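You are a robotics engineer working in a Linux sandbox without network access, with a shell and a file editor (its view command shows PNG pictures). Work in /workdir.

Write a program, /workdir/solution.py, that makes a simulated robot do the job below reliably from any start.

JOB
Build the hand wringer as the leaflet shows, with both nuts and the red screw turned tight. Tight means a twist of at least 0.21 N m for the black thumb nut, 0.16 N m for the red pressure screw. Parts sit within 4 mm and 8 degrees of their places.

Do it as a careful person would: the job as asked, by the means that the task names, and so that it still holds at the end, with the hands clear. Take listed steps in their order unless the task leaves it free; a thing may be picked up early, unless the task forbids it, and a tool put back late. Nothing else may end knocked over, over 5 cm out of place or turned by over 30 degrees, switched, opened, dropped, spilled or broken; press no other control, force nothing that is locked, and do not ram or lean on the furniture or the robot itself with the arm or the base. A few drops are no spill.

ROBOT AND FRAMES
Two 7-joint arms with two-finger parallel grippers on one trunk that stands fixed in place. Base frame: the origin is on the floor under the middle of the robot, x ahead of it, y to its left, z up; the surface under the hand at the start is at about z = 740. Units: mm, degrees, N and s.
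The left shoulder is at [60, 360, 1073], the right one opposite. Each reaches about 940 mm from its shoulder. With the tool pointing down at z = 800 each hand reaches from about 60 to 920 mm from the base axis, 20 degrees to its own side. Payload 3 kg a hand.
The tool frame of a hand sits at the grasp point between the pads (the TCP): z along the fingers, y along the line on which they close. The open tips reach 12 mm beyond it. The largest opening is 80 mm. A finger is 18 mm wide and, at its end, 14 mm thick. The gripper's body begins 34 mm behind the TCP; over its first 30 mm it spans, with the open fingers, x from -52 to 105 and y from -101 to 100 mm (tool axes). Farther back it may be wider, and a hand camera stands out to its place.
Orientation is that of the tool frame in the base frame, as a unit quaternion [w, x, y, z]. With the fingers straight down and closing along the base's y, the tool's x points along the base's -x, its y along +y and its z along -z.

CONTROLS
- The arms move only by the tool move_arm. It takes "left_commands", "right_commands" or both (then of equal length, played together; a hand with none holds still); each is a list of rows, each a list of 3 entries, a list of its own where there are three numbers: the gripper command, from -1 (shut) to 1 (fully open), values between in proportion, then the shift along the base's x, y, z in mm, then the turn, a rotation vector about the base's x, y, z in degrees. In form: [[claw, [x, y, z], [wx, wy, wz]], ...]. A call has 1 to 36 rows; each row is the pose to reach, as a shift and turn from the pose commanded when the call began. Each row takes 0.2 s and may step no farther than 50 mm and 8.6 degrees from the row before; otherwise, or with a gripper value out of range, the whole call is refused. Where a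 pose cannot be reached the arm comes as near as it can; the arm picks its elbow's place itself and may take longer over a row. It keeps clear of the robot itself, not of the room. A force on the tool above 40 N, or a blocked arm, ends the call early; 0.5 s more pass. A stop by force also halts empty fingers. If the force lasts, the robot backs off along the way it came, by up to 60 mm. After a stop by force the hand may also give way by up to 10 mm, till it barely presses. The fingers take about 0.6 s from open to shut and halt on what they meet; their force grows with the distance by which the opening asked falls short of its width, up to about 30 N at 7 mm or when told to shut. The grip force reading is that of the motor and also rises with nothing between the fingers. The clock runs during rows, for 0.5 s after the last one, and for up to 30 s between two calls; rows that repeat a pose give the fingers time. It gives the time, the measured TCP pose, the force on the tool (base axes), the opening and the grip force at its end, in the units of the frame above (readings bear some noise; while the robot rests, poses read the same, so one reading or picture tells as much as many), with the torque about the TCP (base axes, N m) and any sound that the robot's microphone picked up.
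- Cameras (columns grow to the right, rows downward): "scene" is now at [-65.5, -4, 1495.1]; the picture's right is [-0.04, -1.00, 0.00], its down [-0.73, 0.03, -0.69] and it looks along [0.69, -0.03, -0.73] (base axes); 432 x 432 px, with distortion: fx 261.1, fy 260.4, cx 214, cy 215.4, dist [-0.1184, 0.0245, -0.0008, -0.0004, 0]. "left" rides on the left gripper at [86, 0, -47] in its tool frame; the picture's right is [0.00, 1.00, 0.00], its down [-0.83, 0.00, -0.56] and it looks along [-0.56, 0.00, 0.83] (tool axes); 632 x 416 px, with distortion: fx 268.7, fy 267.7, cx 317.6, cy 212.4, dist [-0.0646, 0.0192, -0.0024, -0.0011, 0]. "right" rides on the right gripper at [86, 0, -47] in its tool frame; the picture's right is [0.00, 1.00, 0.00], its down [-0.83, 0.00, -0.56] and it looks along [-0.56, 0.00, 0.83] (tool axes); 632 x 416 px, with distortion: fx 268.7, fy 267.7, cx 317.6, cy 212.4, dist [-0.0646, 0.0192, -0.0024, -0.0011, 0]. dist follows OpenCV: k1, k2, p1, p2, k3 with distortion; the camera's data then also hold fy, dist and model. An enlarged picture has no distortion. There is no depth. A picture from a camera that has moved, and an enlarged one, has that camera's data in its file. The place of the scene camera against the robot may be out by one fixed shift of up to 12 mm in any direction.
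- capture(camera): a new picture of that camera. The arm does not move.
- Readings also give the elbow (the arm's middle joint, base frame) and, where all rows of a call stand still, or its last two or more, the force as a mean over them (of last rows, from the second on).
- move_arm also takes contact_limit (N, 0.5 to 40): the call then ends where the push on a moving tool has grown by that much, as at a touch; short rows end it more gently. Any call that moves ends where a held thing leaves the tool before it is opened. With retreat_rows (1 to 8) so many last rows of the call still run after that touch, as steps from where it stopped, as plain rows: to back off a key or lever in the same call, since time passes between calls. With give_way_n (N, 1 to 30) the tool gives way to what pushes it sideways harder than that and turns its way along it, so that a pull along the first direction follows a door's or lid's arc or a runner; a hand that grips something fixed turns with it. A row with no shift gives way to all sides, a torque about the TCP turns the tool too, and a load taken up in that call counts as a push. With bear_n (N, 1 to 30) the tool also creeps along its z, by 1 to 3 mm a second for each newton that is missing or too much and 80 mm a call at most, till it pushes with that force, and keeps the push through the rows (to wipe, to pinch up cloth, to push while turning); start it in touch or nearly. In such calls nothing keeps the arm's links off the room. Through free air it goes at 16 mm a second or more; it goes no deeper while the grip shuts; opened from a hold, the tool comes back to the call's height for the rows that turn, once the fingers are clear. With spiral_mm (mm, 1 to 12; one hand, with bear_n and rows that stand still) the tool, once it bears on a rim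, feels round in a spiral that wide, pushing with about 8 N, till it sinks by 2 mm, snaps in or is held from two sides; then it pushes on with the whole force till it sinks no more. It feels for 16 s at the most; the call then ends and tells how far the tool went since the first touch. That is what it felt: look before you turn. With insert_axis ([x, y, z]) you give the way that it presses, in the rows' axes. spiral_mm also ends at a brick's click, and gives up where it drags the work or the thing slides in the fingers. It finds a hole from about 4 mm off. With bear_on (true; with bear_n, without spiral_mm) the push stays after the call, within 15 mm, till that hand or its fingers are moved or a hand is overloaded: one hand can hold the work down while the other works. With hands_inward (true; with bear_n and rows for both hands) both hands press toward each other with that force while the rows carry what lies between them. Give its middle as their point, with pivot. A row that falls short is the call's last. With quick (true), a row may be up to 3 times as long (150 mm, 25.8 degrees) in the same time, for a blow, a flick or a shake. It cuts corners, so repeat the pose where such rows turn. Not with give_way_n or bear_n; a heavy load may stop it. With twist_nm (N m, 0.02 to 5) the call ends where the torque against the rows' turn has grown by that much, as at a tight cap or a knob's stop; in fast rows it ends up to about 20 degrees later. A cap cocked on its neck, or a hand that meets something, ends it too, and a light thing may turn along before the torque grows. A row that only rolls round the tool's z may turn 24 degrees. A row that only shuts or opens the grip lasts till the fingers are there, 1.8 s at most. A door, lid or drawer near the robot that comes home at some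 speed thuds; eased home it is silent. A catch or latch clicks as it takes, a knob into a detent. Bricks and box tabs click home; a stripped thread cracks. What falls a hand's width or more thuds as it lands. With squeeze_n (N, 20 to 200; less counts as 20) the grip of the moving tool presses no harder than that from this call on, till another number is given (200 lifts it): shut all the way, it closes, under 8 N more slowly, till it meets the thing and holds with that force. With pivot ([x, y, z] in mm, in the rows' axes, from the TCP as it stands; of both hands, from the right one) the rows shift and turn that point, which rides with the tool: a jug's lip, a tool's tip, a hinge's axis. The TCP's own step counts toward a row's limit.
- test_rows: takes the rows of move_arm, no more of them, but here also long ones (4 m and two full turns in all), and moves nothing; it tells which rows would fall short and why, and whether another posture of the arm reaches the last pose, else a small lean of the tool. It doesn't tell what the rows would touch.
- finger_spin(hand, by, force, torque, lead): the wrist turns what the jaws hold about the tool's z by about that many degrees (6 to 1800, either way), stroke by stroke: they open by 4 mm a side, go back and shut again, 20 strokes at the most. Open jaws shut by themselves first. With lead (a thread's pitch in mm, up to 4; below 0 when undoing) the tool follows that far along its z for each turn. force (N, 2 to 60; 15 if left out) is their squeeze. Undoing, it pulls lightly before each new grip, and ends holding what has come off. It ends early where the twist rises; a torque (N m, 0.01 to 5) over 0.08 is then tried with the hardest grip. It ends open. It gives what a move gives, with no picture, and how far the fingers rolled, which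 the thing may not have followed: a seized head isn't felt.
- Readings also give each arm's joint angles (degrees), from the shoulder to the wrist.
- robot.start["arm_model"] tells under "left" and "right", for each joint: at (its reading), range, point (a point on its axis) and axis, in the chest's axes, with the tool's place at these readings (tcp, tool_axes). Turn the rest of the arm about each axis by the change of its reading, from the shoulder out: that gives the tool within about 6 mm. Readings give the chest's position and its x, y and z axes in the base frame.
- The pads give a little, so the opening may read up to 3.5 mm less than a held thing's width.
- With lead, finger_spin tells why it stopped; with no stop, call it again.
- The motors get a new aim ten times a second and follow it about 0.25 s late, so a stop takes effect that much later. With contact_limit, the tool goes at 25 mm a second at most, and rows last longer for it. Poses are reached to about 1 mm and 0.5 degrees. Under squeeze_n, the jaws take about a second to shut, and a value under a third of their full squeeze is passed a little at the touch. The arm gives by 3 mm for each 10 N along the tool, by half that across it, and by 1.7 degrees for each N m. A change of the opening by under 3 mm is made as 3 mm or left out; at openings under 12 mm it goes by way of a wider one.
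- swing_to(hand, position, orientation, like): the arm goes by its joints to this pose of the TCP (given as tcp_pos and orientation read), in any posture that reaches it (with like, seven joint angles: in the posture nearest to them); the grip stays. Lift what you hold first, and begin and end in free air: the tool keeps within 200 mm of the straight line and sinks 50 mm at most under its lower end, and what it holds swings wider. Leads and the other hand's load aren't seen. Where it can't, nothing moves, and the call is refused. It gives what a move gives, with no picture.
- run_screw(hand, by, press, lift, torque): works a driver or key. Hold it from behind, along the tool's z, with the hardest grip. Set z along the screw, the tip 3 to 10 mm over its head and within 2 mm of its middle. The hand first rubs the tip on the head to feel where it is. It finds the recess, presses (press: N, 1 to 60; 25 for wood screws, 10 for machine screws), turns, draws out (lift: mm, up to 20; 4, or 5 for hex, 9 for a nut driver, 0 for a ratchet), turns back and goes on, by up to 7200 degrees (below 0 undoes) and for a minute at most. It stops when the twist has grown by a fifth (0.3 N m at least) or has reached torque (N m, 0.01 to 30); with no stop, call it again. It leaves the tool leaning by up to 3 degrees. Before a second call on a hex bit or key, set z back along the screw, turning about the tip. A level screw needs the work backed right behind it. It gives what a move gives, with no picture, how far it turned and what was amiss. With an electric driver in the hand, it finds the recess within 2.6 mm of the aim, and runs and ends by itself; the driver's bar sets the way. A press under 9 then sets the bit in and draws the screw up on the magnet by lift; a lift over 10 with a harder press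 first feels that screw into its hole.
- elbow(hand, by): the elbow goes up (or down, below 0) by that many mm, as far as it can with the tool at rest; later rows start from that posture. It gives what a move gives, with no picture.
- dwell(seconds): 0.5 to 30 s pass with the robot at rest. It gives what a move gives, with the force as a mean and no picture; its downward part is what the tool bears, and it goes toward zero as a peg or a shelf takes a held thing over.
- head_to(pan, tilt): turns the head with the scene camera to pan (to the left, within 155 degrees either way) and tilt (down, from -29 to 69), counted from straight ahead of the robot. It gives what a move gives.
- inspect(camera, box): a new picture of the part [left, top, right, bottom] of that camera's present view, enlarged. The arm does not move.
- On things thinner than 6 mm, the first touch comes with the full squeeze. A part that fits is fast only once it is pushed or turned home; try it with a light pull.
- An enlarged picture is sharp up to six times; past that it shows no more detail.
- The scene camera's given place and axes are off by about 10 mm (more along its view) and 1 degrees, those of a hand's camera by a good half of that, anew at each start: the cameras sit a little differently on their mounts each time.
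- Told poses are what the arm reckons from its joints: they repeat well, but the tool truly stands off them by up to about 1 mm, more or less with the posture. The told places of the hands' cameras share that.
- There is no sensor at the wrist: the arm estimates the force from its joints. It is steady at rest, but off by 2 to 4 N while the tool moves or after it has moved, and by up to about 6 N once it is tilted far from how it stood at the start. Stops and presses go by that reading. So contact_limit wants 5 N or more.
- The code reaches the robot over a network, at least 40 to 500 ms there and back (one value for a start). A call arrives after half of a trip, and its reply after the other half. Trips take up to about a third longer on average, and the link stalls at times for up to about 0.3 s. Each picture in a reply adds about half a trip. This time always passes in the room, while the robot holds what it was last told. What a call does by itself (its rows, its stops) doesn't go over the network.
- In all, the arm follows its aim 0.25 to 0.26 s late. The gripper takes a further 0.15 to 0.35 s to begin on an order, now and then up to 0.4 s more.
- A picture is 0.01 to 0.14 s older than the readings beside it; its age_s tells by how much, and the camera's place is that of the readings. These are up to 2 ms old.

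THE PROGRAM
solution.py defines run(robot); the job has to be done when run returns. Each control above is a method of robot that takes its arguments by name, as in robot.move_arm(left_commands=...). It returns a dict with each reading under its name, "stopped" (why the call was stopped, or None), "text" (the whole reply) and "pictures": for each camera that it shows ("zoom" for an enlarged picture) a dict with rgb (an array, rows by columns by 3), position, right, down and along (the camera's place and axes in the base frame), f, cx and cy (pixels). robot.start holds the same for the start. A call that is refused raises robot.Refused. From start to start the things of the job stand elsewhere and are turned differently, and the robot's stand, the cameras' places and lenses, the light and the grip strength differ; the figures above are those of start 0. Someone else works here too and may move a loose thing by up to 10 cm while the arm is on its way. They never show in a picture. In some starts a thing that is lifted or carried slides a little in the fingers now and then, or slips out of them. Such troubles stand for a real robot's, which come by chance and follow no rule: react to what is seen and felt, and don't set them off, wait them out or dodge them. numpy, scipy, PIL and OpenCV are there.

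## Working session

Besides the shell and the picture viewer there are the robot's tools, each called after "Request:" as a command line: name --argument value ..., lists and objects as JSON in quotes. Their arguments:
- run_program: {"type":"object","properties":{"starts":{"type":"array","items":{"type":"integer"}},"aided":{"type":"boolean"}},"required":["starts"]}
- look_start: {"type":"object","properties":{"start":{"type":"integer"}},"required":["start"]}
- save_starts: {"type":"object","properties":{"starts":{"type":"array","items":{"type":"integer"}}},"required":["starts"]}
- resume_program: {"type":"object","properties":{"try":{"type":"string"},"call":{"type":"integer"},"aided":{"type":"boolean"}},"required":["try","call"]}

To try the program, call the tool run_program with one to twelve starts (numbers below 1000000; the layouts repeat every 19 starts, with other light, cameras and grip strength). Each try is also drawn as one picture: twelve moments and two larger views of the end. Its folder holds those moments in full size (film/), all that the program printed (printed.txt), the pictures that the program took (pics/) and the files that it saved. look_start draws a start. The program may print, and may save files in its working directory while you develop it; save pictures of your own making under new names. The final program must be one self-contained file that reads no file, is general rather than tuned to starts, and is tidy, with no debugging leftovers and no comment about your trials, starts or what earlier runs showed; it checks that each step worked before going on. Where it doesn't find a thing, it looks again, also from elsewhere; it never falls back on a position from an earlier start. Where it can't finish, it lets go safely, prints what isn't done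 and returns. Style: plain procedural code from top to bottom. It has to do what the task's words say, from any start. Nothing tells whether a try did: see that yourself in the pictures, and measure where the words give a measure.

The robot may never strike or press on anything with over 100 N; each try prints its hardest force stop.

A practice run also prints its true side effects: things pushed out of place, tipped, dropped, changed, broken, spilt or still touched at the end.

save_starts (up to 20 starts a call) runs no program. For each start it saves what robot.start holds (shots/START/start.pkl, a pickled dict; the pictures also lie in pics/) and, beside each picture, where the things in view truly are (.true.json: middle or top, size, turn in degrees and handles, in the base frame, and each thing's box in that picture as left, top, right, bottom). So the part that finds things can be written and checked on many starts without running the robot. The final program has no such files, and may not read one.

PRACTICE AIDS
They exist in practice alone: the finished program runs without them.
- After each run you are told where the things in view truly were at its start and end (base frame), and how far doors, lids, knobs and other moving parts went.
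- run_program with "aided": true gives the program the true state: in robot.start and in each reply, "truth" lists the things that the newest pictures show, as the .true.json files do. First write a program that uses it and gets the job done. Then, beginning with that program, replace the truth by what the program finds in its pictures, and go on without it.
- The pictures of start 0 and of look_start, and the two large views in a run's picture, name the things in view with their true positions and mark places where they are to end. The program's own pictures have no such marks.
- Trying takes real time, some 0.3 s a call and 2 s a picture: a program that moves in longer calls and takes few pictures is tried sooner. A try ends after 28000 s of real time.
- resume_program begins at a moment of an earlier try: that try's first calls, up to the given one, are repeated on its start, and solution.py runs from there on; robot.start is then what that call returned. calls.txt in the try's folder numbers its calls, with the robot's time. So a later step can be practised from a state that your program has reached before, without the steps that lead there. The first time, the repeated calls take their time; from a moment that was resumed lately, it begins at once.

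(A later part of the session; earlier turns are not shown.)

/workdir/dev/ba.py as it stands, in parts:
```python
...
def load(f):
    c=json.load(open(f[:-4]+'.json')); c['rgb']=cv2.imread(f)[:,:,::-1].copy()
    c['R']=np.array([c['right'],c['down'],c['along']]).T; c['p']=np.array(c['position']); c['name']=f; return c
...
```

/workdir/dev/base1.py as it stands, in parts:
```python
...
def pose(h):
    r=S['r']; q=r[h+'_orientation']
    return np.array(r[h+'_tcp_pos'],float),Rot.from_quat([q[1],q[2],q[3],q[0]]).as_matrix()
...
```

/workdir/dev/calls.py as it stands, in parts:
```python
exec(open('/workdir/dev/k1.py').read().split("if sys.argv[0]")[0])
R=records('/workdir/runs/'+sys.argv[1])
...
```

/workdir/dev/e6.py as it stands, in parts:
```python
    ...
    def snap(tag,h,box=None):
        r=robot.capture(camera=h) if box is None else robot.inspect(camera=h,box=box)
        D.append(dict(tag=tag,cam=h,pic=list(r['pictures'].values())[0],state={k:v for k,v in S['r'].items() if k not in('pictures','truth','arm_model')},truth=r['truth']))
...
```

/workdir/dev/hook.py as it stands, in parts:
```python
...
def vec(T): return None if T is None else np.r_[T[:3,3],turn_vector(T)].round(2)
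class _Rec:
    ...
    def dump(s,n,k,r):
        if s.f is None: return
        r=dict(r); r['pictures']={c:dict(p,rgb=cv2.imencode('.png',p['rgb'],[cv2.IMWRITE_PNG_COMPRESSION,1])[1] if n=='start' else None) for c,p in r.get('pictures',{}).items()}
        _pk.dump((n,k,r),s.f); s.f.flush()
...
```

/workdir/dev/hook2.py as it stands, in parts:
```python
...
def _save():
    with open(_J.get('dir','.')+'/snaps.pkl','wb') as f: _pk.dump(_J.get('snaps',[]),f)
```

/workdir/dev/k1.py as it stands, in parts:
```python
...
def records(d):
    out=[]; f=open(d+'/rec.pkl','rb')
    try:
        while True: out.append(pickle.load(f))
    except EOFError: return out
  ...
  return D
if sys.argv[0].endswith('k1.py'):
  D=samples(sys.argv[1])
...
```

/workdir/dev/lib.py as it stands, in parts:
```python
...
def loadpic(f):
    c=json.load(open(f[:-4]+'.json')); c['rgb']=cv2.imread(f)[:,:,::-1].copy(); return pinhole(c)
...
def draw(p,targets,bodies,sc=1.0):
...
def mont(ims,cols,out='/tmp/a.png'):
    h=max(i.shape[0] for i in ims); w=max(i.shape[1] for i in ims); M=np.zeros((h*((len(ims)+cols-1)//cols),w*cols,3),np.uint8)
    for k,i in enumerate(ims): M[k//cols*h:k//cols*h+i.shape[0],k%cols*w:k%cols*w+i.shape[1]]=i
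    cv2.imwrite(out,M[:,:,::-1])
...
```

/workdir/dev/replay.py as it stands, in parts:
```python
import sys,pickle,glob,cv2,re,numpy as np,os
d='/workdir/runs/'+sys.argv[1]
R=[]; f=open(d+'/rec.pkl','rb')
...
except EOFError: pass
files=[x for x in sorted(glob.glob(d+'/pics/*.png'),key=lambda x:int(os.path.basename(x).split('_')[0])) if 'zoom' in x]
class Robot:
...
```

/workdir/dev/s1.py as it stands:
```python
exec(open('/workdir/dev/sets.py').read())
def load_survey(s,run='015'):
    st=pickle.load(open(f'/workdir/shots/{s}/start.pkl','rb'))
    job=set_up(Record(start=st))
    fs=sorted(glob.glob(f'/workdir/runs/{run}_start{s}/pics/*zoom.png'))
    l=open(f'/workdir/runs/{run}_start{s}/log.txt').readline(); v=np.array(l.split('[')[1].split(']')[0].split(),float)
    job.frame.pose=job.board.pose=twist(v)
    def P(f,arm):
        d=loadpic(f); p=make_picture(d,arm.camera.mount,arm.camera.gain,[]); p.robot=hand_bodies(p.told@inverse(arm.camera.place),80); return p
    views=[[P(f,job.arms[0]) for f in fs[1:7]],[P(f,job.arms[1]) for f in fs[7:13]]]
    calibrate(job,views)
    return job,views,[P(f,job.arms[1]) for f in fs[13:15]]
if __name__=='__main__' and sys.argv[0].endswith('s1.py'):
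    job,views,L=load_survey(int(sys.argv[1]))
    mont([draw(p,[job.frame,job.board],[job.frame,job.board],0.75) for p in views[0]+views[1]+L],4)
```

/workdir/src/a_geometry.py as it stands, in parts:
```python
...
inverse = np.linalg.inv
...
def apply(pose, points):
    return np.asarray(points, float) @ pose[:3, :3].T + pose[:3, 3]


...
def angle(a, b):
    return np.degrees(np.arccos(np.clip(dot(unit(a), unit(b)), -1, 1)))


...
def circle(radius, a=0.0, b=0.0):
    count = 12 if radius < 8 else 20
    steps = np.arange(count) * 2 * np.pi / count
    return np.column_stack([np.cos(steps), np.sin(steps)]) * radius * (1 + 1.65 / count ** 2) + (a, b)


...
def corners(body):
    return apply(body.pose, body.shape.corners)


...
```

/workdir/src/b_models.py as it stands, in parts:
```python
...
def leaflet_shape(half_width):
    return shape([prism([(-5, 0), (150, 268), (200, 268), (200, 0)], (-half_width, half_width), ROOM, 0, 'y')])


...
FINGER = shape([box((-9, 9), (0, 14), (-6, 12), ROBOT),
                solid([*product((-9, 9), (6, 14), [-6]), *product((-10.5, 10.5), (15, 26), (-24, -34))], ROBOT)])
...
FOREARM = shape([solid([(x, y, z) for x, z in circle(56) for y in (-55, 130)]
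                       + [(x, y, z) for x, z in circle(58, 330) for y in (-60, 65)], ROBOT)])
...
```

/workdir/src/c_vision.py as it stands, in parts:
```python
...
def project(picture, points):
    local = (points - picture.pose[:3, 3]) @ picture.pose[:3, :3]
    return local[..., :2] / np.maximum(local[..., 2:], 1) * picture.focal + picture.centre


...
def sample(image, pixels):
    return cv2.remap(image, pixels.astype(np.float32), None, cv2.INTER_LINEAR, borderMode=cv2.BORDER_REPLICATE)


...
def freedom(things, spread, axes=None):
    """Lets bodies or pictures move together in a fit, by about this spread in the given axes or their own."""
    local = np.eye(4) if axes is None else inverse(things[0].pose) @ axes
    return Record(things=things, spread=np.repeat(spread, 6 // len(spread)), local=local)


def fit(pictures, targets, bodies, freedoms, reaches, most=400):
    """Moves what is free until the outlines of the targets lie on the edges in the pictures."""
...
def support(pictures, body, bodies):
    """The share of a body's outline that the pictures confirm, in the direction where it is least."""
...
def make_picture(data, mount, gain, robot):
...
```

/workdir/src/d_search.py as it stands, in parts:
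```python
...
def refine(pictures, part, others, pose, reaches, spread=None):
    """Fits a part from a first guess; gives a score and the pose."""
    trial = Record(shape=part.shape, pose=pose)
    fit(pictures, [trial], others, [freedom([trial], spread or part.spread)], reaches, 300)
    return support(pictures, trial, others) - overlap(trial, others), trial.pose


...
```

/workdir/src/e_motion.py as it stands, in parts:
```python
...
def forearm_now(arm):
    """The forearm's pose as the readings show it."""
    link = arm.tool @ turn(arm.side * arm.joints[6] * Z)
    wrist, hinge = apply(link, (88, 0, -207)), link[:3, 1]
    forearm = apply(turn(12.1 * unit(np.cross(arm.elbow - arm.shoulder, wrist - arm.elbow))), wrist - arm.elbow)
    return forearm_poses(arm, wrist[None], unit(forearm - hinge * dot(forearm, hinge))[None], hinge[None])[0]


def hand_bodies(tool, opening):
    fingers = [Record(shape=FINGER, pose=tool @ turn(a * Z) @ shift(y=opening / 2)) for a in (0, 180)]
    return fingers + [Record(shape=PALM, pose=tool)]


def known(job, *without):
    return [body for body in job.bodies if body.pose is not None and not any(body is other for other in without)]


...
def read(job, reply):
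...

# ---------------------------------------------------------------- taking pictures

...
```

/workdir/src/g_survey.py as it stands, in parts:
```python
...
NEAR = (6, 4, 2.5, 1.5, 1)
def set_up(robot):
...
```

```bash
cd /workdir && cat > dev/snap.py <<'EOF'
exec(open('/workdir/dev/k1.py').read().split("if sys.argv[0]")[0])
import os
class Run:
    def __init__(s,name):
        s.name=name; s.d='/workdir/runs/'+name; s.R=records(s.d); s.S=pickle.load(open(s.d+'/snaps.pkl','rb'))
        files=[x for x in sorted(glob.glob(s.d+'/pics/*.png'),key=lambda x:int(os.path.basename(x).split('_')[0])) if 'zoom' in x]
        s.files=dict(zip([i for i,r in enumerate(s.R) if r[0]=='inspect'],files))
        st=s.R[0][2]
        for p in st['pictures'].values(): p['rgb']=cv2.imdecode(p['rgb'],1)
        s.job=set_up(Record(start=st))
    def restore(s,sn):
        job=s.job
        for b,p in zip(job.bodies,sn['poses']): b.pose=p
        for b,p in zip(job.parts,sn['seats']): b.seat=p
        job.leaflet.shape=leaflet_shape(sn['leaf'])
        for a,v in zip(job.arms,sn['arms']):
            vars(a).update(v); a.held=None if v['held'] is None else job.bodies[v['held']]
        for c,v in zip((job.scene,job.arms[0].camera,job.arms[1].camera),sn['cams']): c.mount,c.gain,c.place=v
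        return job,job.bodies[sn['part']],job.arms[sn['arm']=='right']
    def at(s,n,tag=None): return [x for x in s.S if x['n']<=n and tag in(None,x['tag'])][-1]
    def picture(s,i):
        job=s.job; cam=dict(scene=job.scene,left=job.arms[0].camera,right=job.arms[1].camera)[s.R[i][1]['camera']]
        for j in range(max(0,i-6),i+1): read(job,s.R[j][2])
        robot=[b for a in job.arms for b in hand_bodies(a.tool,a.gap)+[Record(shape=FOREARM,pose=forearm_now(a))]]
        p=make_picture(loadpic(s.files[i]),cam.mount,cam.gain,robot); p.cam=cam.name; p.n=i; return p
    def pictures(s,sn,most=9):
        nxt=min([x['n'] for x in s.S if x['n']>sn['n']]+[1e9])
        return [s.picture(i) for i in sorted(s.files) if sn['n']<i<=nxt][:most]
    def rel(s,T): return vec(inverse(s.job.frame.pose)@T).round(1)
def crop(p,part,bodies,size=200,targets=None,pad=1.7):
    u=project(p,corners(part)); c=(u.min(0)+u.max(0))/2; h=np.ptp(u,axis=0).max()*pad/2; sc=size/2/h
    im=draw(p,[part] if targets is None else targets,bodies,sc); return cv2.getRectSubPix(im,(size,size),tuple(map(float,(c+.5)*sc)))
def label(im,t): cv2.putText(im,str(t),(2,12),0,0.42,(0,255,255),1); return im
EOF
cat > dev/m3.py <<'EOF'
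exec(open('/workdir/dev/snap.py').read())
ims=[]
for name,ns in (('019_start2',(479,484,503,508,706,885)),('019_start12',(418,430,439,554,563,566))):
    r=Run(name)
    for n in ns:
        sn=r.at(n,'measure'); job,part,arm=r.restore(sn); P=r.pictures(sn); others=known(job,part)
        fit(P,[part],others,[freedom([part],(4,.3,4,.1,5,.1),arm.tool),freedom([part],np.divide(part.spread,12))],(9,6,4,2.5))
        for p in P: ims.append(label(crop(p,part,others,210),'%d %.2f'%(n,support([p],part,others))))
mont(ims,6)
EOF
OMP_NUM_THREADS=1 python3 dev/m3.py
```

```text
(no output)
```

View /tmp/a.png

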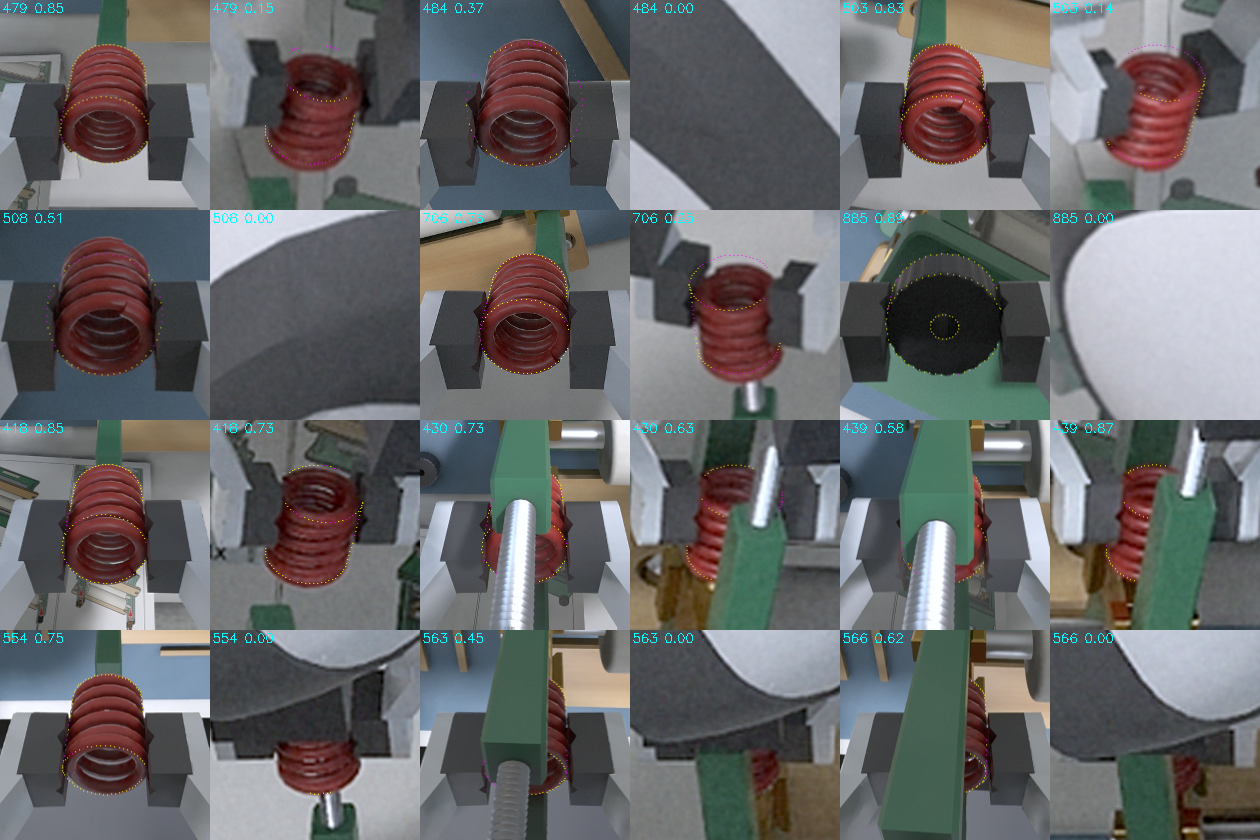

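```bash
cd /workdir && cat > dev/m4.py <<'EOF'
exec(open('/workdir/dev/snap.py').read())
ims=[]
r=Run('019_start12')
for sn in r.S:
    if sn['n']<380 or sn['tag'] not in('look','measure'): continue
    job,part,arm=r.restore(sn)
    if abs(r.rel(part.pose)[1])>150: continue
    P=r.pictures(sn); F=job.frame.pose.copy(); A=[job.frame]+[p for p in job.parts if p.seat is not None]
    if sn['tag']=='measure': P=P[1:]
    fit(P,A,known(job),[freedom(A,(3,3,.01,.01,.01,1))],(8,5,3,2,1.5))
    D=inverse(F)@job.frame.pose
    print(sn['n'],sn['tag'][0],vec(D)[[0,1,5]].round(1),apply(D,(0,r.rel(part.pose)[1],0))[0].round(1),end=' | ')
    if sn['n'] in (442,569,583):
        sc,part.pose=refine(P,part,known(job,part),part.pose,NEAR)
        for p in P: ims.append(label(crop(p,part,known(job),300,[part,job.frame],2.5),'%d %.2f t%.0f'%(sn['n'],sc,angle(part.pose[:3,2],Z))))
mont(ims,4)
EOF
OMP_NUM_THREADS=1 python3 dev/m4.py
```

```text
381 m [1.6 0.7 0.5] 0.5 | 384 m [1.6 0.6 0.5] 0.5 | 388 m [1.5 0.6 0.2] 1.0 | 391 m [1.6 0.7 0.2] 1.1 | 394 m [0.9 0.3 0.6] -0.4 | 398 l [0.4 0.7 0.1] 0.2 | 417 m [ 1.3 -0.2 -0.6] -0.0 | 420 m [ 1.1 -0.2 -0.3] 0.5 | 423 m [ 1.1 -0.2 -0.3] 0.5 | 426 m [ 1.1 -0.2 -0.3] 0.5 | 429 m [ 0.9 -0.4 -0.5] -0.1 | 432 m [ 0.9 -0.4 -0.5] -0.1 | 435 m [ 0.9 -0.4 -0.5] -0.1 | 438 m [ 0.7 -0.2 -0.4] -0.1 | 442 l [ 0.1 -0.5  0. ] 0.1 | 503 m [1.5 0.6 0.2] 1.1 | 527 m [1.6 0.7 0.2] 1.2 | 553 m [1.7 0.7 0.3] 1.0 | 556 m [1.5 0.6 0.3] 0.8 | 559 m [1.5 0.6 0.3] 0.8 | 562 m [1.2 0.4 0.4] 0.4 | 565 m [1.  0.4 0.7] -0.5 | 569 l [0.4 0.2 0.4] -0.5 | 583 l [0.4 1.2 0.9] -1.6 | 597 l [0.5 1.6 1. ] -1.7 | 611 l [0.6 0.5 2.3] -4.4 | 623 l [0.6 0.4 2.4] -4.6 | 
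```

View /tmp/a.png

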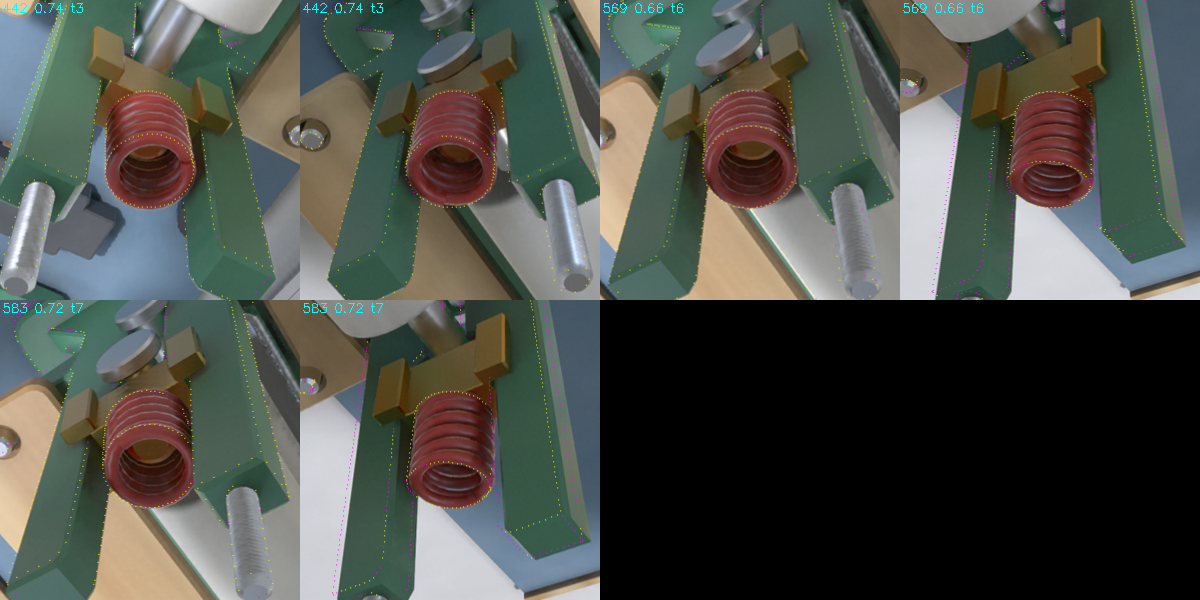

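```bash
cd /workdir && ls runs/019*/snaps.pkl; cat > dev/m5.py <<'EOF'
exec(open('/workdir/dev/snap.py').read())
ims=[]
for name in ('019_start12','019_start2','019_start13'):
  r=Run(name)
  for h in ('left','right'):
    sn=[s for s in r.S if s['tag']=='measure' and s['arm']==h and s['part'] in((8,9) if h=='left' else (3,14,15))][-1 if h=='right' else 0]
    job,part,arm=r.restore(sn); p=r.pictures(sn,1)[0]
    Fg=hand_bodies(arm.tool,arm.gap)[:2]
    u=project(p,corners(Fg[0])[:8]); c=(u.min(0)+u.max(0))/2; sc=400/np.ptp(u,axis=0).max()/1.7
    im=cv2.resize((255*(p.rgb.clip(0,255)/255)**0.55).astype(np.uint8),None,fx=sc,fy=sc,interpolation=cv2.INTER_CUBIC)
    for q in (project(p,apply(Fg[0].pose,FINGER.edges[:,:3]))+.5)*sc: cv2.circle(im,(int(q[0]),int(q[1])),1,(255,255,0))
    ims.append(label(cv2.getRectSubPix(im,(400,400),tuple(map(float,c*sc))),name+h))
mont(ims,3)
EOF
OMP_NUM_THREADS=1 python3 dev/m5.py
```

```text
runs/019_start0/snaps.pkl
runs/019_start12/snaps.pkl
runs/019_start13/snaps.pkl
runs/019_start2/snaps.pkl
```

View /tmp/a.png

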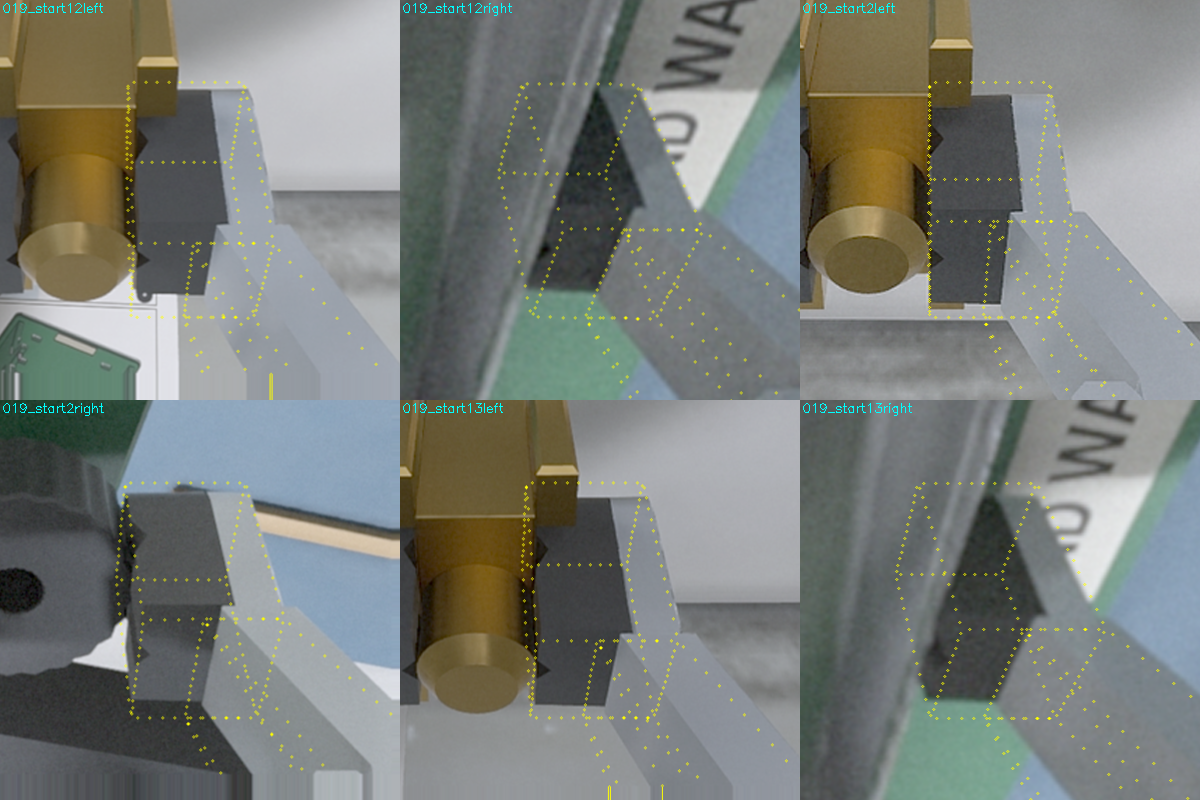

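```bash
cd /workdir && cat > dev/m6.py <<'EOF'
exec(open('/workdir/dev/s1.py').read())
from copy import copy
D=[]
for s in (0,1,3,5,6,8,9,10,14,15,16,18):
    job,views,L=load_survey(s)
    for arm,P in zip(job.arms,views):
        Q=[copy(p) for p in P]
        for q in Q: q.pose=arm.camera.place@arm.camera.mount; q.robot=[]
        D.append((s,arm.name,Q))
pickle.dump(D,open('/tmp/fing.pkl','wb'))
EOF
cat > dev/m7.py <<'EOF'
exec(open('/workdir/dev/s1.py').read())
D=pickle.load(open('/tmp/fing.pkl','rb'))
ims=[]
ys,zs=np.meshgrid(np.arange(32,60,.1),np.arange(16,-22,-.1))
for sg in (1,-1):
  for h in ('left','right'):
    acc=[]
    for s,n,Q in D:
        if n==h: acc+=[np.sqrt(sample(q.rgb,project(q,np.dstack([ys*0+8.5,sg*ys,zs]))).clip(0)) for q in Q]
    im=(np.mean(acc,0)*19).clip(0,255).astype(np.uint8)
    for y in range(35,60,5): im[::6,(y-32)*10]=(255,255,0)
    for z in range(-20,16,5): im[(16-z)*10,::6]=(255,0,0) if z==0 else (255,255,0)
    ims.append(im)
mont(ims,4)
EOF
export OMP_NUM_THREADS=1; python3 dev/m6.py && python3 dev/m7.py
```

```text
(no output)
```

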